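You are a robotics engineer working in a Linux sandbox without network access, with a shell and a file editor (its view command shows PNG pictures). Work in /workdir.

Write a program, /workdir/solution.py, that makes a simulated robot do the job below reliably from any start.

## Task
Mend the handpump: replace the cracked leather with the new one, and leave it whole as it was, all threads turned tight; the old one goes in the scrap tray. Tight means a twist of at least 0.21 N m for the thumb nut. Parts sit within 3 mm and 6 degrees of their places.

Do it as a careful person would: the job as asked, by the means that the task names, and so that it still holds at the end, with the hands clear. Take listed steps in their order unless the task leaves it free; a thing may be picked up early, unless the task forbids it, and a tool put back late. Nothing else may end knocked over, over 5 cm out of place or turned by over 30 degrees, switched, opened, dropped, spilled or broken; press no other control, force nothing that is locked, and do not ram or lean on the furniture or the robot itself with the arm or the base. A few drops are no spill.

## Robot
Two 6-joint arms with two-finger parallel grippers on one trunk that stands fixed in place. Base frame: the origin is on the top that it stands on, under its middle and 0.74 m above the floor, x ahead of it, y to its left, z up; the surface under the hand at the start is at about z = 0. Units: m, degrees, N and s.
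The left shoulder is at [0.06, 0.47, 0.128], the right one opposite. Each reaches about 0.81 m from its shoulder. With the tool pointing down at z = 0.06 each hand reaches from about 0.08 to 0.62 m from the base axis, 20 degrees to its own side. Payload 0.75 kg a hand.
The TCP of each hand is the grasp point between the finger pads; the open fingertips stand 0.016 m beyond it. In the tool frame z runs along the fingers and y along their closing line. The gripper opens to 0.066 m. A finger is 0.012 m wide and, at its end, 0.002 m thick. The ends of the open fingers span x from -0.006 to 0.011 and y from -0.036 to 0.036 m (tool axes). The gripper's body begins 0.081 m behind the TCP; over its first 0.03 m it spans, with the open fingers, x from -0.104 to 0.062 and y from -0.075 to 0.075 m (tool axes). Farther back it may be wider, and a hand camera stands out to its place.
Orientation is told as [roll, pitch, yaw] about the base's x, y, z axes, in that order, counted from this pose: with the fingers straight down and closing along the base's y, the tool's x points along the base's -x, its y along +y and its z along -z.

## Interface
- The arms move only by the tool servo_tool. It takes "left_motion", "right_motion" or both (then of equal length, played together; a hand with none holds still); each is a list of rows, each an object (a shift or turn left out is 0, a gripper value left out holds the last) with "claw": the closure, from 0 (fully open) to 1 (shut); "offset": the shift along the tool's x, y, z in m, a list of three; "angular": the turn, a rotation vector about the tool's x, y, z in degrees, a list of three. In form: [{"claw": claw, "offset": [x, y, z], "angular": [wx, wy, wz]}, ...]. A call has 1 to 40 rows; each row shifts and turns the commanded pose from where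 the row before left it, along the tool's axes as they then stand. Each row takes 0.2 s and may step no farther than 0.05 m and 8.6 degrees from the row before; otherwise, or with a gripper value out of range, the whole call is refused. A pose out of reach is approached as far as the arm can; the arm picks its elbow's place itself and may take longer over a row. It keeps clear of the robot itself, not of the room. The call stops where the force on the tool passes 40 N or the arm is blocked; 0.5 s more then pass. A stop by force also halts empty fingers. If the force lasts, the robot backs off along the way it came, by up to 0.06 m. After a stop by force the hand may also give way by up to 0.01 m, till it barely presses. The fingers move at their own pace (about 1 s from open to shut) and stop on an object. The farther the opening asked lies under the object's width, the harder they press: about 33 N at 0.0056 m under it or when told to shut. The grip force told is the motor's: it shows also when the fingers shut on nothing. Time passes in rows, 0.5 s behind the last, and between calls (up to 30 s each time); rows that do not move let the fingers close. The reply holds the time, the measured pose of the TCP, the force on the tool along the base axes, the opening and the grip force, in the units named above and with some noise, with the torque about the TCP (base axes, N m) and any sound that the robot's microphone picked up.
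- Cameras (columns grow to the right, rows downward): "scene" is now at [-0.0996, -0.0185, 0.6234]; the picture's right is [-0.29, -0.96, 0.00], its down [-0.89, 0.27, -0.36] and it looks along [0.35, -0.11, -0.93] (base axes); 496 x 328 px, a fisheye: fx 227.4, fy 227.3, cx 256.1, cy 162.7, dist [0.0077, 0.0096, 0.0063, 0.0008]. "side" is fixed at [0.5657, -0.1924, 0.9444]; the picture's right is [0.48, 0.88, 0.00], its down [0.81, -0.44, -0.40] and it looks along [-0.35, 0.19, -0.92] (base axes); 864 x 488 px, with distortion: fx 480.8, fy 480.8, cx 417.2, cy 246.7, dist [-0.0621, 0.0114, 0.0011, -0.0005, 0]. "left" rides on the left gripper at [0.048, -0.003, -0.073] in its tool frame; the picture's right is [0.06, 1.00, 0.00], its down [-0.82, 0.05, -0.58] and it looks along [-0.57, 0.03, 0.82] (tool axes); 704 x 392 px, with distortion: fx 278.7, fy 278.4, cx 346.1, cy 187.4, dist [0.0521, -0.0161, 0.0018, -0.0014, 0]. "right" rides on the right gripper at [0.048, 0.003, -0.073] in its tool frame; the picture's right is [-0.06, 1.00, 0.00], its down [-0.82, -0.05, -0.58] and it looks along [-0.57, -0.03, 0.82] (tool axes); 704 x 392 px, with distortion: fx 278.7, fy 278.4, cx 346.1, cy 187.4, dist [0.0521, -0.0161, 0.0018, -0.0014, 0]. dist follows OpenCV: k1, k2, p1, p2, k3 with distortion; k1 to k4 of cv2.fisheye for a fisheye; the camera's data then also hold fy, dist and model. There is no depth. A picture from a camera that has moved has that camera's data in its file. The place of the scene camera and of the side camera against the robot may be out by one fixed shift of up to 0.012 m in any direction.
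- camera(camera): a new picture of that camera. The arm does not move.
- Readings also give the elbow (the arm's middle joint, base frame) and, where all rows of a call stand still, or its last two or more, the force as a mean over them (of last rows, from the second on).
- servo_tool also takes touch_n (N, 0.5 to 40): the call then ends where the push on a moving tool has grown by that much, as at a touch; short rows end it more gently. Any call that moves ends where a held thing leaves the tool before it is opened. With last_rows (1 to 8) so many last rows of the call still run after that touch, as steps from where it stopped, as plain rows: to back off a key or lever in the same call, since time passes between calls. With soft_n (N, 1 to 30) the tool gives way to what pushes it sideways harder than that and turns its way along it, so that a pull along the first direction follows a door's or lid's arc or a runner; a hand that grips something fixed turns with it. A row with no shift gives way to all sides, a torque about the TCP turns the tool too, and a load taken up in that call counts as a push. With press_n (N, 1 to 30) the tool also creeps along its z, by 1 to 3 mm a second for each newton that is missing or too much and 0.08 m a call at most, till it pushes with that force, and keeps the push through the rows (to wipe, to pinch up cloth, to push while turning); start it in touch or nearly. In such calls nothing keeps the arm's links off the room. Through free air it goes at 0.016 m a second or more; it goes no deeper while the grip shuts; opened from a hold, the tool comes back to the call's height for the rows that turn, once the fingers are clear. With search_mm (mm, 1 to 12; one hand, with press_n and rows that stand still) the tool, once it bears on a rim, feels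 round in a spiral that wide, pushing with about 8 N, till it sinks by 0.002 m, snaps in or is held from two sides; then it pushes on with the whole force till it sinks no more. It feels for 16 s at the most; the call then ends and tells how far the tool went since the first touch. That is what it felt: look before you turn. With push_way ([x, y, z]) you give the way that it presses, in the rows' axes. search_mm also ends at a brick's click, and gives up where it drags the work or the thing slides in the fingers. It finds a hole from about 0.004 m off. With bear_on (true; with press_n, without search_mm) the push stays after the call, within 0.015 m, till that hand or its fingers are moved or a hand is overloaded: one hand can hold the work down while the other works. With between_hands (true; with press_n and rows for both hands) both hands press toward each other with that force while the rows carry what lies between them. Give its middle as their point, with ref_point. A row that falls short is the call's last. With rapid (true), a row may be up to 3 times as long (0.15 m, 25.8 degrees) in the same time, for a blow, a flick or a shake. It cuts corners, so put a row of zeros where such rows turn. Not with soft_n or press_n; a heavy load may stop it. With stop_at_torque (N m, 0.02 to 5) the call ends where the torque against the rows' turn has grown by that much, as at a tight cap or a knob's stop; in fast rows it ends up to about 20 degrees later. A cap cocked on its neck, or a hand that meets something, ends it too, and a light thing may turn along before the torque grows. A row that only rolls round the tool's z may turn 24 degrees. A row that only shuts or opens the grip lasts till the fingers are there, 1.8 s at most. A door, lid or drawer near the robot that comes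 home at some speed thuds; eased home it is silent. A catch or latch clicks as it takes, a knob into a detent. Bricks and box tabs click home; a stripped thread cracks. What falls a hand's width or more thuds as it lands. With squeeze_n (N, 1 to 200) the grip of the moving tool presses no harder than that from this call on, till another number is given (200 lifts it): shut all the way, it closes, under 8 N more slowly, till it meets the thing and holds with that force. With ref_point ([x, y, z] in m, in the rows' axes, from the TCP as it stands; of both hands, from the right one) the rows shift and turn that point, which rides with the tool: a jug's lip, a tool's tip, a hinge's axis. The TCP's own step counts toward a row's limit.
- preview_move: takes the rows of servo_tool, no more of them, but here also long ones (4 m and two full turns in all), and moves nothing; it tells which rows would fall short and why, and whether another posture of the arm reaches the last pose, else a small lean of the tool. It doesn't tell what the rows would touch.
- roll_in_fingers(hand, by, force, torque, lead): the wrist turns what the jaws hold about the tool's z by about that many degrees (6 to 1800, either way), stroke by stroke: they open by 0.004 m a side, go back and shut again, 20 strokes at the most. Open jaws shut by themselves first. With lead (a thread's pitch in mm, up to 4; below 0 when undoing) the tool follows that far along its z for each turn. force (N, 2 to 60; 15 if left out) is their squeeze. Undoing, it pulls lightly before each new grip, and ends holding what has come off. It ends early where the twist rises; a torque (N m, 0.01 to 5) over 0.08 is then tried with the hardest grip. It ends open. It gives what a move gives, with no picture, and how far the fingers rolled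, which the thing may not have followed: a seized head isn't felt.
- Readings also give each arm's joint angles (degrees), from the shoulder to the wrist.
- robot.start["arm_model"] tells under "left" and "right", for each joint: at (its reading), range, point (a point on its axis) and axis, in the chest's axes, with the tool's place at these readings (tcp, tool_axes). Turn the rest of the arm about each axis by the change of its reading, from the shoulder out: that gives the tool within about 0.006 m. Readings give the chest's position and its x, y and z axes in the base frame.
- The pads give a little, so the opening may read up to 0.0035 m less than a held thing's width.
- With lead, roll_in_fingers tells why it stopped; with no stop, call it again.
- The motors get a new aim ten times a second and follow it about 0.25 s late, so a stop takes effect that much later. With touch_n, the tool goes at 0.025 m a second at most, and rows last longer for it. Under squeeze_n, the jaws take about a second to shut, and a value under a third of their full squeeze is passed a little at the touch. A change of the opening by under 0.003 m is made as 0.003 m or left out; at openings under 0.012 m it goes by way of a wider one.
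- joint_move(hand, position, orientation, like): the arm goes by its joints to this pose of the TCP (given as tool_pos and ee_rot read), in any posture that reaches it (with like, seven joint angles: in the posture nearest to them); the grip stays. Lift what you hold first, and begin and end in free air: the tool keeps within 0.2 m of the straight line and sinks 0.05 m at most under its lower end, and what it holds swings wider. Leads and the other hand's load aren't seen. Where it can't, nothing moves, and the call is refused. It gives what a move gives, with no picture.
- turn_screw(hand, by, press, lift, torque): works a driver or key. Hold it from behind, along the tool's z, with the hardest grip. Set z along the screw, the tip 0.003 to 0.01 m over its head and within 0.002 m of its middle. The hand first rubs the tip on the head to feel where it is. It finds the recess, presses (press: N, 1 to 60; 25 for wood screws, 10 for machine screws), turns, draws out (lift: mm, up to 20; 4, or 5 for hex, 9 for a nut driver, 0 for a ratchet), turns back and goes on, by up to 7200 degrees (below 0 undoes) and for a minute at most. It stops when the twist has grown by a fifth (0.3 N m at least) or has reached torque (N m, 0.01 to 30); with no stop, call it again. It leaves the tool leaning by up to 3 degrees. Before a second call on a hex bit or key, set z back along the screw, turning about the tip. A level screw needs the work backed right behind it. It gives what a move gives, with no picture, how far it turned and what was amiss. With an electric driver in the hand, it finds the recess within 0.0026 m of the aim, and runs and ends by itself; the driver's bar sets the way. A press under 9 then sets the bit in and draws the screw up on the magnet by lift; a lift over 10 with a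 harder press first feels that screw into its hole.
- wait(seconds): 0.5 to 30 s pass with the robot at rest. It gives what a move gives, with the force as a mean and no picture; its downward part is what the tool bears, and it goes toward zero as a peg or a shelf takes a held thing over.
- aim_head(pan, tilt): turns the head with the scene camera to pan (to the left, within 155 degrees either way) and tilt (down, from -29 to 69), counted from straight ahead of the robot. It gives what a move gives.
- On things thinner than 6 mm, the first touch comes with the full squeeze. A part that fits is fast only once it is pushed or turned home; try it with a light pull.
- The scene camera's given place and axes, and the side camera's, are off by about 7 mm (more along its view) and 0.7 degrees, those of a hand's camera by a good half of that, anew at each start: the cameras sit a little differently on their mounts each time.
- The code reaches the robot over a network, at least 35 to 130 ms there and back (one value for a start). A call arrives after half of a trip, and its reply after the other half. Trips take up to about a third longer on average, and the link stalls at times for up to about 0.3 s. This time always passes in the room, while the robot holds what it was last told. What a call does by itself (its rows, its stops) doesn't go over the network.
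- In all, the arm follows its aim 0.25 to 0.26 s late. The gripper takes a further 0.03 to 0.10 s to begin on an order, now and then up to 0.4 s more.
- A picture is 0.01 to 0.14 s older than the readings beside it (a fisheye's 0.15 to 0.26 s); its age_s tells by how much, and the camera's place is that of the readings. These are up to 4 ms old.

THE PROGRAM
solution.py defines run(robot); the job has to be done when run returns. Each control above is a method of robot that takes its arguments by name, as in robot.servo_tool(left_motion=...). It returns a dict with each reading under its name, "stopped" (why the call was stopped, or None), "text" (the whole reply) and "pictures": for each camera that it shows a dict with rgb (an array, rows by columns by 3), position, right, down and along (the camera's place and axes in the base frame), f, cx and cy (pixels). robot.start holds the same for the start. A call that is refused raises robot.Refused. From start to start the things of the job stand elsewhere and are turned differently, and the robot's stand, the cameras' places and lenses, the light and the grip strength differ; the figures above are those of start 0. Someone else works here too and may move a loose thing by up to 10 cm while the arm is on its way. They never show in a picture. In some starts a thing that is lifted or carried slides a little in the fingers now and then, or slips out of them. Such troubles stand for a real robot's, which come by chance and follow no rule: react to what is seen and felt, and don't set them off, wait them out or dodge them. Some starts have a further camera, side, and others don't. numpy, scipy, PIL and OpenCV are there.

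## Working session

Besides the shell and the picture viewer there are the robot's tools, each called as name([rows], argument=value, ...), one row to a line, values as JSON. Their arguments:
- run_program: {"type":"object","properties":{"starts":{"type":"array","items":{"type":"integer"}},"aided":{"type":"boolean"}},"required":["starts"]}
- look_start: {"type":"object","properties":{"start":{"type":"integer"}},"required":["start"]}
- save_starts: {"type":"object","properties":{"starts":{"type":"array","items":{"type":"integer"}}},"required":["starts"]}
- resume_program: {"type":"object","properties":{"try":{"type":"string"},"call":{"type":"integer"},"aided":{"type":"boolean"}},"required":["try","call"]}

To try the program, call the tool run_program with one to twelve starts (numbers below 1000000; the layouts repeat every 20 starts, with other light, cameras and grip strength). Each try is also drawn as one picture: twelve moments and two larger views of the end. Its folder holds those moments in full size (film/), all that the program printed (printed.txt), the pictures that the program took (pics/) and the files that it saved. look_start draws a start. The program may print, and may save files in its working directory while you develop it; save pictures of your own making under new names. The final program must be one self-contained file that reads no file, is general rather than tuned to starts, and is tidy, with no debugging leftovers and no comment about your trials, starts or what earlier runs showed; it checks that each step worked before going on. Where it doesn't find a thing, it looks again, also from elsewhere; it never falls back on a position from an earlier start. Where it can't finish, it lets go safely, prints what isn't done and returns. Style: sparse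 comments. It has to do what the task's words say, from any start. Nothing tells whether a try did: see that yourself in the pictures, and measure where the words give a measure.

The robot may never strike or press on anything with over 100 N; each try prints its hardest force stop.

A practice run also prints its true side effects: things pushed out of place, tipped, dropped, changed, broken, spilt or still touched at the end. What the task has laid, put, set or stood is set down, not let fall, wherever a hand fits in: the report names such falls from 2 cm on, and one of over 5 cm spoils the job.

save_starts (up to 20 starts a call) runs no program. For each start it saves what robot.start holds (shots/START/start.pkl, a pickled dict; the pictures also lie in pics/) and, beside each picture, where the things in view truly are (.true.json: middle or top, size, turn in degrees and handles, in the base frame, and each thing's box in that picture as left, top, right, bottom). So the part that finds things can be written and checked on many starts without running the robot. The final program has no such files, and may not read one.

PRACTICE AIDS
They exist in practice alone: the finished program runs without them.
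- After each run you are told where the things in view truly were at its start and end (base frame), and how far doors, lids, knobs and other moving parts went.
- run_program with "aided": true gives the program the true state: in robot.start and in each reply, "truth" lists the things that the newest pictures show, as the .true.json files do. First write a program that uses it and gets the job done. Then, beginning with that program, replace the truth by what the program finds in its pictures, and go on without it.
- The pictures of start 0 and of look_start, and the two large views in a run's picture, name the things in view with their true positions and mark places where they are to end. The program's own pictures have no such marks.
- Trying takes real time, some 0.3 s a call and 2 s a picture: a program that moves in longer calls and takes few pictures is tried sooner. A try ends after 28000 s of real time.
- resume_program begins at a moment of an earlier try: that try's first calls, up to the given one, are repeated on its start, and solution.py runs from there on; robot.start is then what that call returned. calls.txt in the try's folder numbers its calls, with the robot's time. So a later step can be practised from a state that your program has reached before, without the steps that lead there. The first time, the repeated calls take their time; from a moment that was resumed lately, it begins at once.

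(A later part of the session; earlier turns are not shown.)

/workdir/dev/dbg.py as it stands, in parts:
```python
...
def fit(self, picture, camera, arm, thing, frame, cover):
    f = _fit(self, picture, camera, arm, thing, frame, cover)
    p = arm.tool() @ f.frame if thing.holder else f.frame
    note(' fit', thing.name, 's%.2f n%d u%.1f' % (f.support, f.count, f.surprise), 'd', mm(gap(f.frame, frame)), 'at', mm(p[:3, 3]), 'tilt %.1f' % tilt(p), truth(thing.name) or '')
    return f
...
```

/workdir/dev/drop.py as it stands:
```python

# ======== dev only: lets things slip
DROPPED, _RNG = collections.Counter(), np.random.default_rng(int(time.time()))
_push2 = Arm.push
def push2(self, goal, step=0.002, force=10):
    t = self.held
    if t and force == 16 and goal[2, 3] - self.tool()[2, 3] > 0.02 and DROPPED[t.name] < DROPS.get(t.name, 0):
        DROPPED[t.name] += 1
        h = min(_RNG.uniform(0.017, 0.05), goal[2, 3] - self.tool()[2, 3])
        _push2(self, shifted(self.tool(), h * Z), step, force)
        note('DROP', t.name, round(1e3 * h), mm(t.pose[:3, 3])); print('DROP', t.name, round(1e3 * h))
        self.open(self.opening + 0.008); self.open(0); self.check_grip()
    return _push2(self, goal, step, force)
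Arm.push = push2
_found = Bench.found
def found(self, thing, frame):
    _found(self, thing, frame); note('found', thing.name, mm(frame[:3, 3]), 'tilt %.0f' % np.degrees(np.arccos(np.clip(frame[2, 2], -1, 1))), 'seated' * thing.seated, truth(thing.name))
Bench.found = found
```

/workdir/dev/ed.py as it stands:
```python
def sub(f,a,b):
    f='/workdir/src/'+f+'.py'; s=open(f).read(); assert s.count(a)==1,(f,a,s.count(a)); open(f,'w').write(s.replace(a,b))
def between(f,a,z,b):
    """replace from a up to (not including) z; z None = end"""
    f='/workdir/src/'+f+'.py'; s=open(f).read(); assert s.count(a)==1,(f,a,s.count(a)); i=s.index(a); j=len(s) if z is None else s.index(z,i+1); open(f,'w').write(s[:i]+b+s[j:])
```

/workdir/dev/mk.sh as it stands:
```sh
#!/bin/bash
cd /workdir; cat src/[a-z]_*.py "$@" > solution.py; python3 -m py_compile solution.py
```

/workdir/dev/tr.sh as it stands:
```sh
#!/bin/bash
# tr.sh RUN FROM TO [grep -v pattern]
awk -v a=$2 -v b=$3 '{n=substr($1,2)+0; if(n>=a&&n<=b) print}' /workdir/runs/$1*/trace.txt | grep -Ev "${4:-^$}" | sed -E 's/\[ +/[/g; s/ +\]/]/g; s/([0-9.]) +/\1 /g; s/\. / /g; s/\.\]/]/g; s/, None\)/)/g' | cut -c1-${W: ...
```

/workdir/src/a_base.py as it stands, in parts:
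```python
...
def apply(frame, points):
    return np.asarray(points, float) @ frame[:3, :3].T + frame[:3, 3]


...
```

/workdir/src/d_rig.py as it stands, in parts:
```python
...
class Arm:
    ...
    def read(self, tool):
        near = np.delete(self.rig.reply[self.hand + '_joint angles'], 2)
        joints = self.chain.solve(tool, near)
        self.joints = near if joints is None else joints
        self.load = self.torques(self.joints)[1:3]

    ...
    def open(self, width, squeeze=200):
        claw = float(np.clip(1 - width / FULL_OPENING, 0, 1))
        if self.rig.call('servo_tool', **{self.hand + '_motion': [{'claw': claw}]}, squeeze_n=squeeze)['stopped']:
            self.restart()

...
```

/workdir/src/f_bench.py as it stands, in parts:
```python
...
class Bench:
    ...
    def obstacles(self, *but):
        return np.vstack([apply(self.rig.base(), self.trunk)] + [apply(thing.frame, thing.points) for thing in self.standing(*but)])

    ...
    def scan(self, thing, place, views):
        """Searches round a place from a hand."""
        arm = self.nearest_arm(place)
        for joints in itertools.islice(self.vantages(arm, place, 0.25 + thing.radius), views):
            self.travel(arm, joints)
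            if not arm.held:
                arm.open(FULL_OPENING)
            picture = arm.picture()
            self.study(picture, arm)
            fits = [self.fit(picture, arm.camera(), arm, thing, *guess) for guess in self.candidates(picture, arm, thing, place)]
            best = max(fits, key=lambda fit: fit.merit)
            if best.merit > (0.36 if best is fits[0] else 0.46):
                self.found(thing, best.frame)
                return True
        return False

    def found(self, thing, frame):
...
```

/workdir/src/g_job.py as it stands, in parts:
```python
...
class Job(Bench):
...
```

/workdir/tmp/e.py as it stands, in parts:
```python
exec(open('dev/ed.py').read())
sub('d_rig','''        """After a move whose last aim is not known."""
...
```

```bash
cd /workdir; for s in 122 125 127; do echo $s; grep -E "DROP|found|TROUBLE" runs/029_start$s/trace.txt | awk '/DROP/{d=1; next} /found/{if(d) print; d=0} /TROUBLE/{if($0!~/slipped/ && $1!=p) print; p=$1}' | sed -E 's/ +/ /g' | cut -c1-130; done; n=$(grep "DROP cracked" runs/029_start122/trace.txt | cut -d' ' -f1 | tr -d '#'); W=150 dev/tr.sh 029_start122 $n $((n+22)) 'learn|open|settle|s0\.[012]' | head -30
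```

```text
122
#136 found left thumb nut [ 0.7 65.4 154.7] tilt 0 T(0, 64, 150) T(0, -64, 142)
#276 found right thumb nut [ 0.4 -65.8 144.4] tilt 0 seated T(180, 182, 0) T(0, -64, 150)
#367 found barrel [-0.1 -1.3 28.9] tilt 0 seated T(-20, -1, 30)
#435 found weight [-0.8 -0.1 49.1] tilt 0 seated T(0, -1, 47)
#511 found cracked leather [-0.6 4.3 77.8] tilt 0 T(-12, 10, 22)55
#520 TROUBLE the cracked leather is not seen where it should be
#537 TROUBLE the cracked leather is not seen where it should be
#554 TROUBLE the cracked leather is not seen where it should be
#572 TROUBLE the cracked leather is not seen where it should be
#589 TROUBLE the cracked leather is not seen where it should be
#606 TROUBLE the cracked leather is not seen where it should be
125
#151 found left thumb nut [ 1.3 64.3 145.6] tilt 1 seated T(0, 64, 150) T(0, -64, 142)
#169 TROUBLE the fingers lost the left thumb nut
#349 found right thumb nut [ 0.1 -61.8 152.3] tilt 1 T(86, 182, 0) T(0, -64, 150)
#415 found barrel [-0.3 1.3 29. ] tilt 1 seated T(-21, 1, 30)
#486 found weight [ 0.5 0.5 51.1] tilt 0 seated T(0, -1, 47)
#598 found cracked leather [ 0.8 2.5 40.7] tilt 1 seated T(0, 0, 42)
#694 found new leather [ 3.6 -194.6 22.6] tilt 0 T(4, -195, 20)
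127
#156 found left thumb nut [ 0.6 64.5 145.2] tilt 0 seated T(0, 64, 150) T(0, -64, 142)
#346 found right thumb nut [ 3.3 -65.2 141. ] tilt 0 seated T(108, 153, 0) T(0, -64, 150)
#443 found barrel [-0.8 1.2 29.7] tilt 0 seated T(-21, 1, 30)
#514 found weight [-0.1 0.3 49.1] tilt 0 seated T(0, 0, 47)
#594 found cracked leather [-0.1 0.7 44. ] tilt 0 seated T(0, 0, 42)
#685 found new leather [ -77. -184.8 20.4] tilt 0 T(-77, -185, 20)
#501 push h/lag/side/F -26.5/-0.1/0.8/-3 -21.2/0.2/1.1/-5 -16.6/-0.4/1.0/-4 -11.2/0.0/0.9/-4 -5.2/1.0/2.1/-2 -1.2/-0.9/2.5/-3 4.0/-0.8/2.7/-2
#501 DROP cracked leather 31 [-0 2.9 77.3]
#503 TROUBLE the cracked leather slipped out of the fingers
#503 TROUBLE the cracked leather slipped out of the fingers
#504 carry cracked leather scrap tray t=857
#504 seek cracked leather t=857
#504 scan cracked leather  1 t=857
#507 drive right 3 [20.8 -525.4 318] miss [-1.3 0.1 2.4] q [15 -29 100 -0 109 16] bias [0.15 0.39 -0.05 -0.28] drag [0.99 0.49]
#509 drive left 2 [-28.2 40.7 265.2] miss [0.6 0.3 1.5] q [69 0 83 -2 96 11] bias [-0.03 0.19 0.09 -0.02] drag [0.91 0.42]
#511 fit cracked leather s0.41 n13 u0.8 d [-0.2 2.1 -1.4 -0.3 -0.2 -0.6] at [-0.6 4.3 77.8] tilt 0.4 T(-12, 10, 22)55
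#511 fit cracked leather s0.34 n7 u0.3 d [0.3 -0.7 1 -0.1 -0.1 0] at [-0.1 1.5 56.2] tilt 0.1 T(-12, 10, 22)55
#511 fit cracked leather s0.32 n4 u0.3 d [-0.9 0.2 -0.7 0 -0.1 0] at [-1.3 2.3 42.5] tilt 0.1 T(-12, 10, 22)55
#511 found cracked leather [-0.6 4.3 77.8] tilt 0 T(-12, 10, 22)55
#511 plan scrap tray ('right', 'lean 15', array([-3.3, -353.3,    2.5]))
#511 take cracked leather right [1.8 -6.7 14.1] t=886
#514 drive left 2 [13.9 317.3 321.4] miss [0.2 0.5 0] q [16 -30 100 -0 110 16] bias [0.02 0.15 0.11 0.05] drag [0.88 0.4]
#518 drive right 4 [0.4 -1.3 133] miss [0.6 -1.1 -2.8] q [70 42 45 11 79 145] bias [0.29 0.23 -0.08 0.04] drag [1.07 0.58]
#520 TROUBLE the cracked leather is not seen where it should be
#520 TROUBLE the cracked leather is not seen where it should be
#520 carry cracked leather scrap tray t=914
#520 seek cracked leather t=914
#520 scan cracked leather  1 t=914
```

```bash
cd /workdir; python3 - <<'E'
exec(open('dev/ed.py').read())
sub('f_bench','''            best = max(fits, key=lambda fit: fit.merit)
            if best.merit > (0.36 if best is fits[0] else 0.46):
                self.found(thing, best.frame)
                return True
        return False
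''','''            for fit in sorted(fits, key=lambda fit: -fit.merit):
                if fit.merit > (0.36 if fit is fits[0] else 0.46) and self.rests(thing, fit.frame):
                    self.found(thing, fit.frame)
                    return True
        return False

    def rests(self, thing, frame):
        """Whether a thing at this pose would touch the table or something else."""
        points = apply(frame, thing.points)
        return min(points[:, 2].min(), cKDTree(self.obstacles(thing)).query(points)[0].min()) < 0.008
''')
s=open('dev/drop.py').read()
s=s.replace("DROPPED[t.name] < DROPS.get(t.name, 0):","DROPPED[t.name] < DROPS.get(t.name, 0) and WHEN(t):")
open('dev/drop.py','w').write(s)
E
cat > tmp/d1.py <<'E'
DROPS = {'left thumb nut': 2, 'right thumb nut': 2, 'weight': 2, 'barrel': 2}
WHEN = lambda t: t.foot < 0.012
_steps = Job.steps
Job.steps = lambda self: _steps(self)[:12]
E
dev/mk.sh dev/dbg.py tmp/d1.py dev/drop.py
```

```text
(no output)
```

run_program(starts=[120,133,124], aided=true)

```text
start 120: the program ran to its end; ended at 2779 s after 1353 calls; force stops 0; side effects: none; picture: runs/030_start120/film.png
truly, at the start (base frame, m): new leather middle [0.441, -0.169, 0.023], turned -101.0 degrees; pump barrel middle [0.354, 0.05, 0.09], turned -90.0 degrees; thumb nut middle [0.375, 0.114, 0.15], turned -90.0 degrees; thumb nut middle [0.375, -0.014, 0.15], turned -90.0 degrees; lift pump scrap top [0.31, -0.283, 0.004], turned -85.0 degrees; pump plunger middle [0.375, 0.05, 0.117], slid to -0.0 (shut 0.0, open 0.04); scrap tray middle [0.31, -0.283, 0.013], turned -85.0 degrees; peg board middle [0.441, -0.169, 0.012], turned -101.0 degrees; handpump leaflet middle [0.622, -0.105, 0.133], turned -94.0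 degrees
truly, at the end (base frame, m): new leather middle [0.375, 0.05, 0.045], turned -165.0 degrees; pump barrel middle [0.354, 0.049, 0.09], turned -90.0 degrees; thumb nut middle [0.181, 0.103, 0.012], turned -9.0 degrees; thumb nut middle [0.375, 0.114, 0.151], turned 30.0 degrees; cracked leather middle [0.313, -0.28, 0.007], turned 16.0 degrees; lift pump scrap top [0.312, -0.279, 0.004], turned -85.0 degrees; scrap tray middle [0.312, -0.279, 0.013], turned -85.0 degrees; pump plunger middle [0.376, 0.049, 0.117], slid to 0.0 (shut 0.0, open 0.04)
truly, parts that move: pump plunger slides from 0 (shut) to 40 (open) mm: -0 at the start, -0 to 1.2 on the way, 0 at the end
DROP weight 35
Trying again: the weight slipped out of the fingers
DROP weight 35
Trying again: the weight slipped out of the fingers
DROP barrel 35
Trying again: the barrel slipped out of the fingers
Trying again: the barrel was not found
Trying again: the barrel was not found
DROP barrel 35
Trying again: the barrel slipped out of the fingers
DROP left thumb nut 27
Trying again: the left thumb nut slipped out of the fingers
DROP left thumb nut 31
Trying again: the left thumb nut slipped out of the fingers
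Trying again: the left thumb nut is not seen where it should be
Trying again: the right thumb nut is not seen where it should be
Trying again: the right thumb nut is not seen where it should be
Trying again: the right thumb nut is not seen where it should be
Trying again: the right thumb nut is not seen where it should be
Trying again: the right thumb nut is not seen where it should be
Trying again: the right thumb nut is not seen where it should be
Stopped: the right thumb nut is not seen where it should be. Not done: screw on the right thumb nut
calls 1353 pictures 215 cpu 565

start 133: the program ran to its end; ended at 2211 s after 1226 calls; force stops 0; side effects: none; picture: runs/030_start133/film.png
truly, at the start (base frame, m): new leather middle [0.3, -0.222, 0.023], turned -108.0 degrees; pump barrel middle [0.304, 0.0, 0.09], turned -90.0 degrees; thumb nut middle [0.325, 0.064, 0.15], turned -90.0 degrees; thumb nut middle [0.325, -0.064, 0.15], turned -90.0 degrees; lift pump scrap top [0.327, -0.378, 0.004], turned -111.0 degrees; pump plunger middle [0.325, 0.0, 0.117], slid to -0.0 (shut 0.0, open 0.04); peg board middle [0.3, -0.222, 0.012], turned -108.0 degrees; handpump leaflet middle [0.526, -0.296, 0.133], turned -91.0 degrees; scrap tray middle [0.327, -0.378, 0.013], turned -111.0 degrees; enamel mug middle [0.619, 0.557, 0.043], turned 110.0 degrees
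truly, at the end (base frame, m): new leather middle [0.325, -0.001, 0.045], turned -76.0 degrees; pump barrel middle [0.305, -0.001, 0.09], turned -90.0 degrees; thumb nut middle [0.325, 0.064, 0.15], turned -50.0 degrees; thumb nut middle [0.325, -0.064, 0.151], turned -161.0 degrees; cracked leather middle [0.327, -0.374, 0.007], turned 120.0 degrees; lift pump scrap top [0.328, -0.373, 0.004], turned -111.0 degrees; scrap tray middle [0.328, -0.373, 0.013], turned -111.0 degrees; peg board middle [0.3, -0.223, 0.012], turned -109.0 degrees; handpump leaflet middle [0.526, -0.296, 0.133], turned -91.0 degrees
truly, parts that move: pump plunger slides from 0 (shut) to 40 (open) mm: -0 at the start, -0 to 1 on the way, 0 at the end
Trying again: the left hand met something at the left thumb nut
DROP weight 35
Trying again: the weight slipped out of the fingers
DROP weight 35
Trying again: the weight slipped out of the fingers
DROP barrel 35
Trying again: the barrel slipped out of the fingers
DROP barrel 35
Trying again: the barrel slipped out of the fingers
DROP left thumb nut 27
Trying again: the left thumb nut slipped out of the fingers
DROP left thumb nut 31
Trying again: the left thumb nut slipped out of the fingers
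DROP right thumb nut 17
Trying again: the right thumb nut slipped out of the fingers
DROP right thumb nut 23
Trying again: the right thumb nut slipped out of the fingers
The pump is mended.
calls 1226 pictures 185 cpu 232

start 124: the program ran to its end; ended at 1979 s after 1233 calls; force stops 0; side effects: none; picture: runs/030_start124/film.png
truly, at the start (base frame, m): new leather middle [0.307, -0.149, 0.023], turned -91.0 degrees; pump barrel middle [0.254, 0.05, 0.09], turned -90.0 degrees; thumb nut middle [0.275, 0.114, 0.15], turned -90.0 degrees; thumb nut middle [0.275, -0.014, 0.15], turned -90.0 degrees; lift pump scrap top [0.234, -0.282, 0.004], turned -83.0 degrees; pump plunger middle [0.275, 0.05, 0.117], slid to -0.0 (shut 0.0, open 0.04); peg board middle [0.307, -0.149, 0.012], turned -91.0 degrees; scrap tray middle [0.234, -0.282, 0.013], turned -83.0 degrees; handpump leaflet middle [0.486, -0.3, 0.133], turned -80.0 degrees
truly, at the end (base frame, m): new leather middle [0.275, 0.051, 0.045], turned -15.0 degrees; pump barrel middle [0.253, 0.051, 0.09], turned -90.0 degrees; thumb nut middle [0.275, 0.114, 0.151], turned -158.0 degrees; thumb nut middle [0.275, -0.014, 0.151], turned -120.0 degrees; cracked leather middle [0.235, -0.281, 0.007], turned 135.0 degrees; lift pump scrap top [0.234, -0.283, 0.004], turned -83.0 degrees; scrap tray middle [0.234, -0.283, 0.013], turned -83.0 degrees; handpump leaflet middle [0.486, -0.3, 0.133], turned -80.0 degrees; peg board middle [0.307, -0.149, 0.012], turned -91.0 degrees; pump plunger middle [0.274, 0.051, 0.117], slid to -0.0 (shut 0.0, open 0.04)
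truly, parts that move: pump plunger slides from 0 (shut) to 40 (open) mm: -0 at the start, -0 to 2.9 on the way, -0 at the end
Trying again: the barrel slipped out of the fingers
DROP weight 35
Trying again: the weight slipped out of the fingers
DROP weight 35
Trying again: the weight slipped out of the fingers
DROP barrel 35
Trying again: the barrel slipped out of the fingers
DROP barrel 35
Trying again: the barrel slipped out of the fingers
Trying again: the barrel does not go down into its place
Trying again: the barrel does not go down into its place
DROP left thumb nut 27
Trying again: the left thumb nut slipped out of the fingers
DROP left thumb nut 31
Trying again: the left thumb nut slipped out of the fingers
DROP right thumb nut 17
Trying again: the right thumb nut slipped out of the fingers
DROP right thumb nut 23
Trying again: the right thumb nut slipped out of the fingers
The pump is mended.
calls 1233 pictures 185 cpu 213
```

```bash
cd /workdir; for s in 120 124 133; do echo $s; grep -E "DROP|found|TROUBLE|plan (aside|lying)" runs/030_start$s/trace.txt | awk '/slipped/{d=1; next} /DROP/{next} /found/{if(d) print; d=0} /TROUBLE/{if($1!=p) print; p=$1; d=1}' | sed -E 's/ +/ /g' | cut -c1-130; done
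```

```text
120
#626 found weight [-166.4 -89.6 -0.2] tilt 0 T(-166, -90, 0)
#657 found weight [-165.8 -88.9 -0.2] tilt 0 T(-166, -89, 0)
#802 TROUBLE the barrel was not found
#802 TROUBLE the barrel was not found
#802 TROUBLE the barrel was not found
#879 TROUBLE the barrel was not found
#879 TROUBLE the barrel was not found
#879 TROUBLE the barrel was not found
#905 found barrel [-141.5 283.2 86.3] tilt 113 T(-138, 331, -55)113
#939 found barrel [-108. 272.1 85.5] tilt 113 T(-118, 320, -55)113
#1092 found left thumb nut [-187.5 48.4 -2.2] tilt 0 T(-188, 48, 0) T(-109, -188, 0)
#1117 found left thumb nut [-118. -173.6 16.7] tilt 4 T(-194, 53, -7)42 T(-109, -188, 0)
#1123 TROUBLE the left thumb nut is not seen where it should be
#1131 found left thumb nut [-164.4 -141. 0. ] tilt 0 T(-194, 53, -7)42 T(-165, -141, 0)
#1253 TROUBLE the right thumb nut is not seen where it should be
#1266 found right thumb nut [-195.9 55.7 -0.1] tilt 0 T(-194, 53, -7)42 T(0, 64, 143)
#1275 TROUBLE the right thumb nut is not seen where it should be
#1282 found right thumb nut [-196.3 56.1 -0.1] tilt 0 T(-194, 53, -7)42 T(0, 64, 143)
#1290 TROUBLE the right thumb nut is not seen where it should be
#1297 found right thumb nut [-196.3 56.2 -0.2] tilt 0 T(-194, 53, -7)42 T(0, 64, 143)
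#1305 TROUBLE the right thumb nut is not seen where it should be
#1312 found right thumb nut [-196.3 56.3 -0.5] tilt 0 T(-194, 53, -7)42 T(0, 64, 143)
#1320 TROUBLE the right thumb nut is not seen where it should be
#1327 found right thumb nut [-196.2 56.1 -0.5] tilt 0 T(-194, 53, -7)42 T(0, 64, 143)
#1335 TROUBLE the right thumb nut is not seen where it should be
#1342 found right thumb nut [-196.1 56. -0.4] tilt 0 T(-194, 53, -7)42 T(0, 64, 143)
#1350 TROUBLE the right thumb nut is not seen where it should be
124
#332 found barrel [-0.1 1. 29.4] tilt 0 seated T(-21, 1, 30)
#558 found weight [-171.5 54.7 -0.3] tilt 0 T(-171, 55, 0)
#586 found weight [-171.7 54.3 -0.3] tilt 0 T(-171, 54, 0)
#674 found barrel [168. 328. -3.8] tilt 1 T(142, 327, 0)
#702 found barrel [167.5 326.5 -3.5] tilt 1 T(142, 325, 0)
#753 TROUBLE the barrel does not go down into its place
#786 TROUBLE the barrel does not go down into its place
#808 found barrel [172.8 329. -2.7] tilt 0 T(147, 329, 0)
#901 found left thumb nut [ 88.8 189.5 -0.4] tilt 0 T(89, 190, 0) T(-153, -132, 0)
#925 found left thumb nut [ 89.6 190.7 -3.5] tilt 1 T(89, 191, 0) T(-153, -132, 0)
#1063 found right thumb nut [-151.1 -131.9 -2.3] tilt 1 T(0, 64, 143) T(-152, -132, 0)
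#1086 found right thumb nut [-151.4 -132.4 -0.4] tilt 0 T(0, 64, 143) T(-152, -132, 0)
133
#52 TROUBLE the left hand met something at the left thumb nut
#175 found left thumb nut [-165.7 99.7 -0.8] tilt 0 T(-166, 102, 0)1 T(0, -64, 142)
#536 found weight [-166.7 -0.3 -0.3] tilt 0 T(-167, -1, 0)
#562 found weight [-166.1 -0.5 -0.2] tilt 0 T(-166, -1, 0)
#638 found barrel [ 58.5 254.1 -0.5] tilt 0 T(37, 254, 0)
#674 found barrel [ 21.8 330.6 87.1] tilt 113 T(-12, 367, -55)113
#899 found left thumb nut [-164.4 101.6 -3.2] tilt 0 T(-165, 102, 0) T(-169, -101, 0)
#922 found left thumb nut [-164.7 101.5 -1.9] tilt 0 T(-165, 102, 0) T(-169, -101, 0)
#1064 found right thumb nut [-169.2 -105.2 -0.4] tilt 0 T(0, 64, 142) T(-170, -105, 0)
#1086 found right thumb nut [-168.7 -101.9 -0.3] tilt 0 T(0, 64, 142) T(-169, -102, 0)
```

View /workdir/runs/030_start120/film.png

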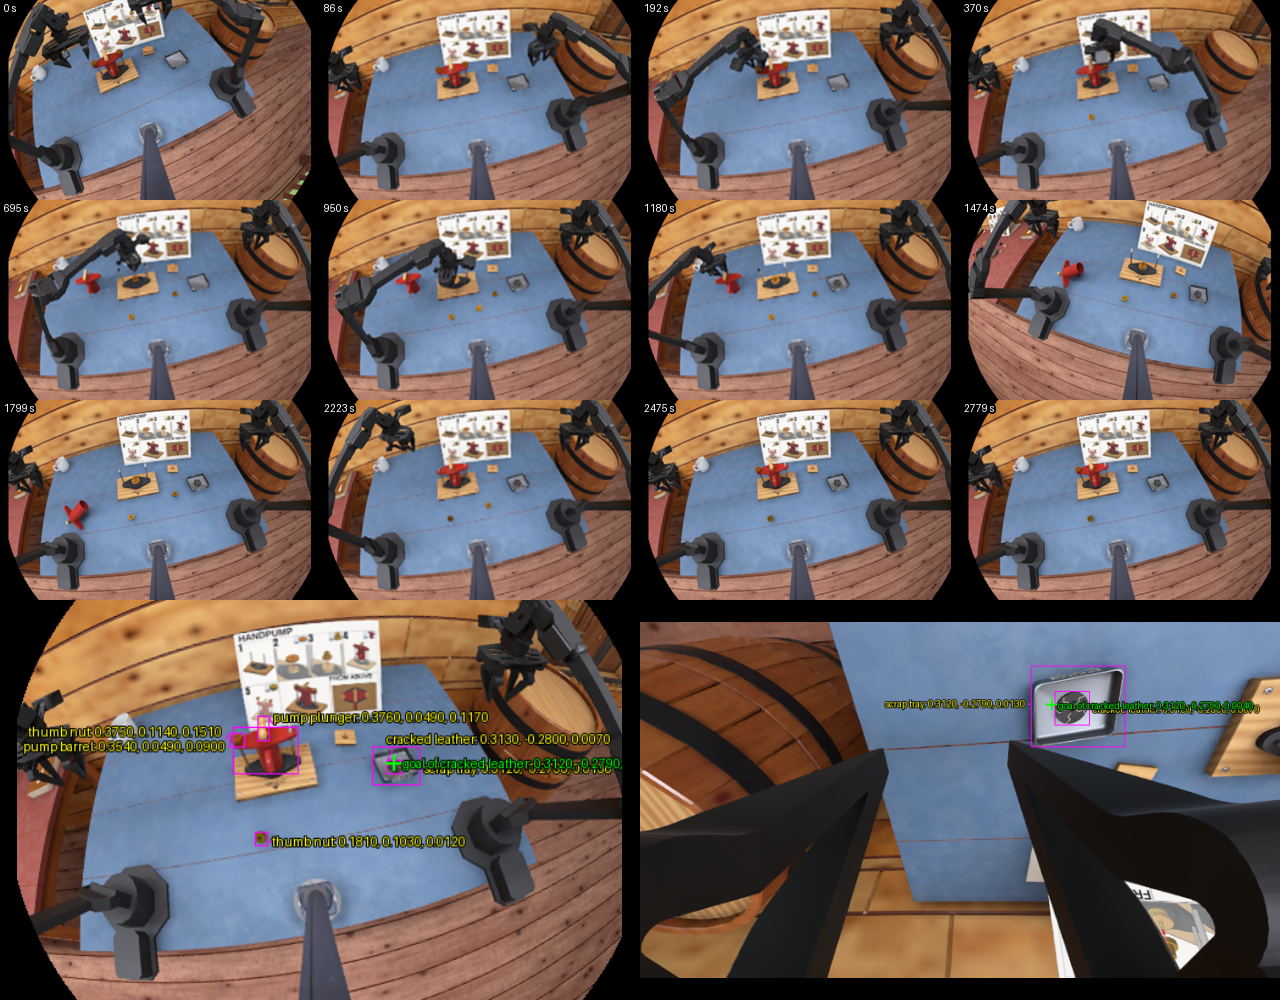

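```bash
cd /workdir; wc -l src/*.py; cat src/f_bench.py
```

```text
  102 src/a_base.py
  276 src/b_vis.py
  121 src/b_world.py
  124 src/b_xfind.py
   62 src/c_kin.py
  313 src/d_rig.py
  168 src/e_space.py
  284 src/f_bench.py
  440 src/g_job.py
 1890 total


# ---------------------------------------------------------------- looking and getting about

HEAD_VIEWS = (-12, 62), (15, 66), (-35, 55)


class Bench:
    def __init__(self, robot):
        self.rig = Rig(robot)
        self.arms, self.overview = self.rig.arms, None
        self.base = Thing('pump', BASE, symmetric=False)
        self.barrel = Thing('barrel', barrel_shape(0), HANDLE, BARREL_SIDES, symmetric=False, weight=3.0)
        self.barrel.side_grip = TUBE
        self.nuts = [Thing(f'{side} thumb nut', NUT, KNURL, [X]) for side in HANDS]
        self.weight = Thing('weight', WEIGHT, KNOB, [X + 0.41 * Z])
        self.cracked = Thing('cracked leather', leather_shape('cracked'), FLAT)
        self.leather = Thing('new leather', leather_shape('leather'), FLAT)
        self.pegs = Thing('peg board', PEG_BOARD, symmetric=False)
        self.tray = Thing('scrap tray', TRAY, symmetric=False)
        self.tray.points = skin(TRAY[1:])
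        self.leaflet = Thing('leaflet', LEAFLET, symmetric=False)
        self.mug = Thing('mug', MUG)
        self.seats = {self.base: pose(), self.barrel: pose(BARREL_FOOT * Z), self.cracked: pose(SEAT_TOP * Z),
                      self.weight: pose((SEAT_TOP + LEATHER_HEIGHT) * Z),
                      **{nut: pose((*at, FLANGE_TOP)) for nut, at in zip(self.nuts, STUDS)}}
        for thing, seat in self.seats.items():
            thing.frame, thing.seated, thing.lost = seat, True, False
        self.seats[self.leather] = self.seats[self.cracked]
        self.things = [*self.seats, self.pegs, self.tray, self.leaflet, self.mug]
        self.trunk, self.on_peg, self.stroke = skin(TRUNK), True, 0.0

    def standing(self, *but):
        return [thing for thing in self.things if not (thing.lost or thing.holder or thing in but)]

    def obstacles(self, *but):
        return np.vstack([apply(self.rig.base(), self.trunk)] + [apply(thing.frame, thing.points) for thing in self.standing(*but)])

    def bodies(self, camera, arm, *but):
        """What else there is before a camera: the things, the robot, and the fingers of the arm that bears it."""
        bodies = [(thing.solids, inv(camera) @ thing.frame) for thing in self.standing(*but)]
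        if arm is None:
            return bodies + [(TRUNK, inv(camera) @ self.rig.base())]
        if arm.held and arm.held not in but:
            bodies.append((arm.held.solids, inv(arm.mount()) @ arm.held.frame))
        return bodies + [(finger_shape(arm.opening), inv(arm.mount()))]

    def fit(self, picture, camera, arm, thing, frame, cover):
        """Fits a thing near a pose, which for a held thing is in the tool's frame."""
        others, outer = self.bodies(camera, arm, thing), inv(arm.mount() if thing.holder else camera)
        return Fit(picture, thing.solids, frame, cover, lambda at: outer @ at, lambda at: others)

    def guesses(self, thing):
        """Where a thing may be by now, ever farther off: poses with their covariances."""
        if thing.seated:
            return [(thing.resting(), cover) for cover in (spread((0.8, 0.8, 2), (0.7, 0.7, 1)), spread((2, 2, 5), 2))]
        if not thing.holder:
            play = 1 if thing.foot < 0.005 or thing is self.leather else 4
            return [(thing.resting(), cover) for cover in (spread((3, 3, 2), (0.7, 0.7, 2)), spread((10, 10, 3), (play, play, 8)))]
        slid = spread((4, 1, 4), (5, 12, 6))
        guesses = [(thing.frame, spread((1.5, 0.7, 1.5), (1.5, 3, 1.5))), (thing.frame, slid)]
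        if thing is self.barrel and not thing.fallen:
            guesses += [(thing.frame @ pose((self.stroke - stroke) * Z), slid) for stroke in np.linspace(0, STROKE, 5)]
        return [(frame, hinged(cover, frame[:3, 3] - thing.grip.pad)) for frame, cover in guesses]

    def refit(self, picture, arm, thing):
        """Corrects a thing's pose from a hand's picture. Tells whether it shows there."""
        best = None
        for frame, cover in self.guesses(thing):
            fit = self.fit(picture, arm.camera(), arm, thing, frame, cover)
            if best is None or fit.merit > best.merit:
                best = fit
            if best.merit > 0.62:
                break
        if best.merit < 0.28:
            return False
        thing.frame = best.frame
        if thing is self.barrel and thing.holder and not thing.fallen:
            self.set_stroke(apply(inv(thing.frame), thing.grip.pad)[2] - HANDLE_HEIGHT)
        return True

    def set_stroke(self, stroke):
        """Notes how far the plunger is drawn out of the barrel."""
        self.stroke = min(stroke, STROKE) if stroke > 0.004 else 0.0
        self.barrel.shape(barrel_shape(self.stroke))
        self.barrel.top_grip = HANDLE._replace(height=HANDLE_HEIGHT + self.stroke)

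    def look(self, arm, *things):
        return self.study(arm.picture(), arm, *things)

    def study(self, picture, arm, *things):
        """Corrects the arm by the pump in its picture, then these things. Tells whether they all showed.

        With no things named, it tells whether the pump showed.
        """
        shown = {arm.held: self.refit(picture, arm, arm.held)} if arm.held else {}
        fixed = [thing for thing in self.standing(*things) if thing.seated]
        solids = [solid for thing in fixed for solid in moved(thing.solids, thing.frame)]
        pump = self.rig.learn(arm.camera,
                              lambda frame, cover: Fit(picture, solids, frame, cover, inv, lambda at: self.bodies(at, arm, *fixed)),
                              lambda fit: fit.support > 0.45 and fit.count > 30 and fit.surprise < 7)
        return all([shown[thing] if thing in shown else self.refit(picture, arm, thing) for thing in things]) if things else pump

    def travel(self, arm, goal):
        """Goes through free air to these joint readings, with the other arm out of the way."""
        for other in self.arms:
            if other is not arm:
                self.park(other)
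        if goal is None:
            raise Trouble(f'the {arm.hand} arm does not reach far enough')
        self.drive(arm, goal)

    def drive(self, arm, goal):
        space = Space(arm, self.obstacles(), arm.opening, arm.held)
        anchored = False
        for end, clear in space.route(goal):
            if not anchored and space.clearance(arm.joints) > 0.015:
                arm.anchor()
                anchored = True
            way, pace = end - arm.joints, np.clip(800 * clear, 10, 30)
            count = int(max(norm(way * SWEEP) / pace, np.abs(way).sum() / 6)) + 1
            arm.follow([arm.joints + way * (k + 1) / count for k in range(count)])

    def park(self, arm):
        if np.abs(arm.joints - arm.home).max() > 5:
            self.drive(arm, arm.home)

    def vantages(self, arm, target, distance):
        """Joint readings from which the hand's camera sees a point, each from another side, the best first."""
        space, mount, options = Space(arm, self.obstacles(), FULL_OPENING, arm.held), arm.mount(), []
        sight = apply(mount, distance * unit(Z - 0.3 * Y + 0.65 * X * bool(arm.held)))
        for yaw, lean in itertools.product(range(0, 360, 20), (0, -10, 10, -20, 20, -35)):
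            joints = arm.joints_for(pose(target, spin('z', yaw) @ spin('y', lean) @ DOWN) @ pose(-sight))
            if joints is not None and arm.chain.room(joints) > 10 and space.clearance(joints) > 0.035:
                options.append((abs(lean) + 0.1 * abs(joints[5] - arm.joints[5]), yaw, joints))
        taken = []
        for _, yaw, joints in sorted(options, key=lambda option: option[0]):
            if all(abs(wrap(yaw - other)) > 50 for other in taken):
                taken.append(yaw)
                yield joints

    def nearest_arm(self, place):
        return min(self.arms, key=lambda arm: norm(apply(self.rig.base(), arm.chain.shoulder) - place))

    def head_picture(self, view):
        for arm in self.arms:
            self.park(arm)
        self.rig.call('aim_head', pan=view[0], tilt=view[1])
        self.rig.call('wait', seconds=0.6)
        return self.rig.picture('scene')

    def table_view(self, picture, known):
        base = self.rig.base()
        return TopView(picture, base @ picture.told, apply(base, 0.35 * X), 0.6, 0.006, known)

    def sightings(self, picture, thing, masked=True):
        """Likely poses of a thing in a picture from the head."""
        camera = self.rig.base() @ picture.told
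        known = self.bodies(camera, None, thing)
        found = self.table_view(picture, known if masked else known[-1:]).find(thing.solids, thing.stances())
        return [self.fit(picture, camera, None, thing, frame, spread((6, 6, 1), (0.3, 0.3, 5))).frame
                for (score, frame), *_ in found if score > 0.62 and apply(inv(self.rig.base()), frame[:3, 3])[0] > 0.02]

    def survey(self):
        """Finds the pump and the other things from the head, and sets each arm's errors by its own pictures."""
        self.rig.call('wait', seconds=1)
        for arm in self.arms:
            arm.anchor()
            arm.open(FULL_OPENING)
            self.sight_fingers(arm)
            arm.move(arm.frames(arm.home)[6], 0.025)
            self.sight_fingers(arm)
        parts = self.standing()
        whole = Thing('pump', [solid for thing in parts for solid in moved(thing.solids, thing.frame)], symmetric=False)
        for thing in parts:
            thing.lost = True
        for view in HEAD_VIEWS:
            picture = self.head_picture(view)
            found = self.sightings(picture, whole)
            if found:
                break
        else:
            raise Trouble('the pump was not found')
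        self.rig.state[:3] = *found[0][:2, 3], heading(found[0][:, 0])
        for thing in parts:
            thing.lost = False
        for thing in (self.leaflet, self.tray, self.pegs, self.mug):
            for frame in self.sightings(picture, thing, thing is not self.leaflet)[:1]:
                thing.frame, thing.lost = frame, False
        self.overview = self.table_view(picture, self.bodies(self.rig.base() @ picture.told, None))
        for arm in self.arms[::-1]:
            self.sight_pump(arm)

    def sight_fingers(self, arm):
        picture = arm.picture()
        self.rig.learn(arm.mount, lambda frame, cover: Fit(picture, finger_shape(arm.opening), frame, cover, inv, lambda at: []),
                       lambda fit: fit.support > 0.5)

    def sight_pump(self, arm):
        views = 0
        for distance in (0.29, 0.26, 0.33):
            for joints in itertools.islice(self.vantages(arm, 0.09 * Z, distance), 3):
                self.travel(arm, joints)
                views += self.look(arm)
                if views == 2:
                    return
        raise Trouble(f'the pump does not show from the {arm.hand} hand')

    def sight_barrel(self):
        """Measures how the barrel sits within the play that the studs leave it, so that it can steer the hands again."""
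        barrel, arm = self.barrel, self.nearest_arm(0 * Z)
        cover, views = spread((1.2, 1.2, 0.05), (0.05, 0.05, 1.5)), 0
        barrel.frame = pose((*barrel.frame[:2, 3], BARREL_FOOT), upright(barrel.frame))
        for joints in itertools.chain(*(self.vantages(arm, 0.09 * Z, distance) for distance in (0.27, 0.31))):
            self.travel(arm, joints)
            picture, flat = arm.picture(), barrel.frame
            if self.study(picture, arm, barrel):
                if barrel.frame[2, 3] > BARREL_FOOT + 0.002:
                    raise Trouble('the barrel is not down on its foot')
                fit = self.fit(picture, arm.camera(), arm, barrel, flat, cover)
                barrel.frame, cover, views = fit.frame, fit.cover + spread((0.2, 0.2, 0.01), 0.01), views + 1
                if views == 2:
                    return
        if not views:
            barrel.lost = True
            raise Trouble('the barrel is not seen on the pump')

    def candidates(self, picture, arm, thing, place):
        """Poses to try for a lost thing, with their covariances: under its last place, on the table, and on other things."""
        camera, last = arm.camera(), thing.resting()
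        known = self.bodies(camera, arm, thing)
        for drop in np.arange(0, max(min(thing.foot, 0.08), 0) + 0.006, 0.012):
            yield shifted(last, -drop * Z), spread((3, 3, 5), (3, 3, 8))
        for poses in TopView(picture, camera, place, 0.18, 0.003, known).find(thing.solids, thing.stances()):
            yield from ((frame, spread((4, 4, 2), (1.5, 1.5, 8))) for score, frame in poses if score > max(0.55, poses[0][0] - 0.1))
        for point in strays(picture, camera, known, thing.solids) if thing.grip and thing.symmetric else []:
            sight = camera[:3, 3] - point
            for stance in (stance for side in thing.stances() for stance in side[::2]):
                middle = apply(stance, thing.points)[:, 2].max() / 2
                yield shifted(stance, point + middle * (sight / sight[2] - Z)), spread((5, 5, 4), (8, 8, 10))

    def scan(self, thing, place, views):
        """Searches round a place from a hand."""
        arm = self.nearest_arm(place)
        for joints in itertools.islice(self.vantages(arm, place, 0.25 + thing.radius), views):
            self.travel(arm, joints)
            if not arm.held:
                arm.open(FULL_OPENING)
            picture = arm.picture()
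            self.study(picture, arm)
            fits = [self.fit(picture, arm.camera(), arm, thing, *guess) for guess in self.candidates(picture, arm, thing, place)]
            for fit in sorted(fits, key=lambda fit: -fit.merit):
                if fit.merit > (0.36 if fit is fits[0] else 0.46) and self.rests(thing, fit.frame):
                    self.found(thing, fit.frame)
                    return True
        return False

    def rests(self, thing, frame):
        """Whether a thing at this pose would touch the table or something else."""
        points = apply(frame, thing.points)
        return min(points[:, 2].min(), cKDTree(self.obstacles(thing)).query(points)[0].min()) < 0.008

    def found(self, thing, frame):
        seat = self.seats.get(thing)
        thing.frame, thing.lost = frame, False
        thing.seated = seat is not None and norm(gap(frame, seat) / [0.004, 0.004, 0.012, 6, 6, np.inf]) < 1

    def seek(self, thing):
        """Finds a thing anew: from over its last place, then from the head, then from other sides."""
        if thing is self.leather and self.on_peg:
            self.seek(self.pegs)
            thing.frame = self.pegs.frame @ pose(PEG_SHOULDER * Z)
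            thing.lost = not self.look(self.nearest_arm(thing.frame[:3, 3]), thing)
            self.on_peg = not thing.lost
            if self.on_peg:
                return
        thing.lost, last = True, thing.frame[:3, 3].copy()
        if self.scan(thing, last, 1):
            return
        for view in HEAD_VIEWS:
            if any(self.scan(thing, frame[:3, 3], 2) for frame in self.sightings(self.head_picture(view), thing)):
                return
        if not self.scan(thing, last * [1, 1, 0], 6):
            raise Trouble(f'the {thing.name} was not found')
```

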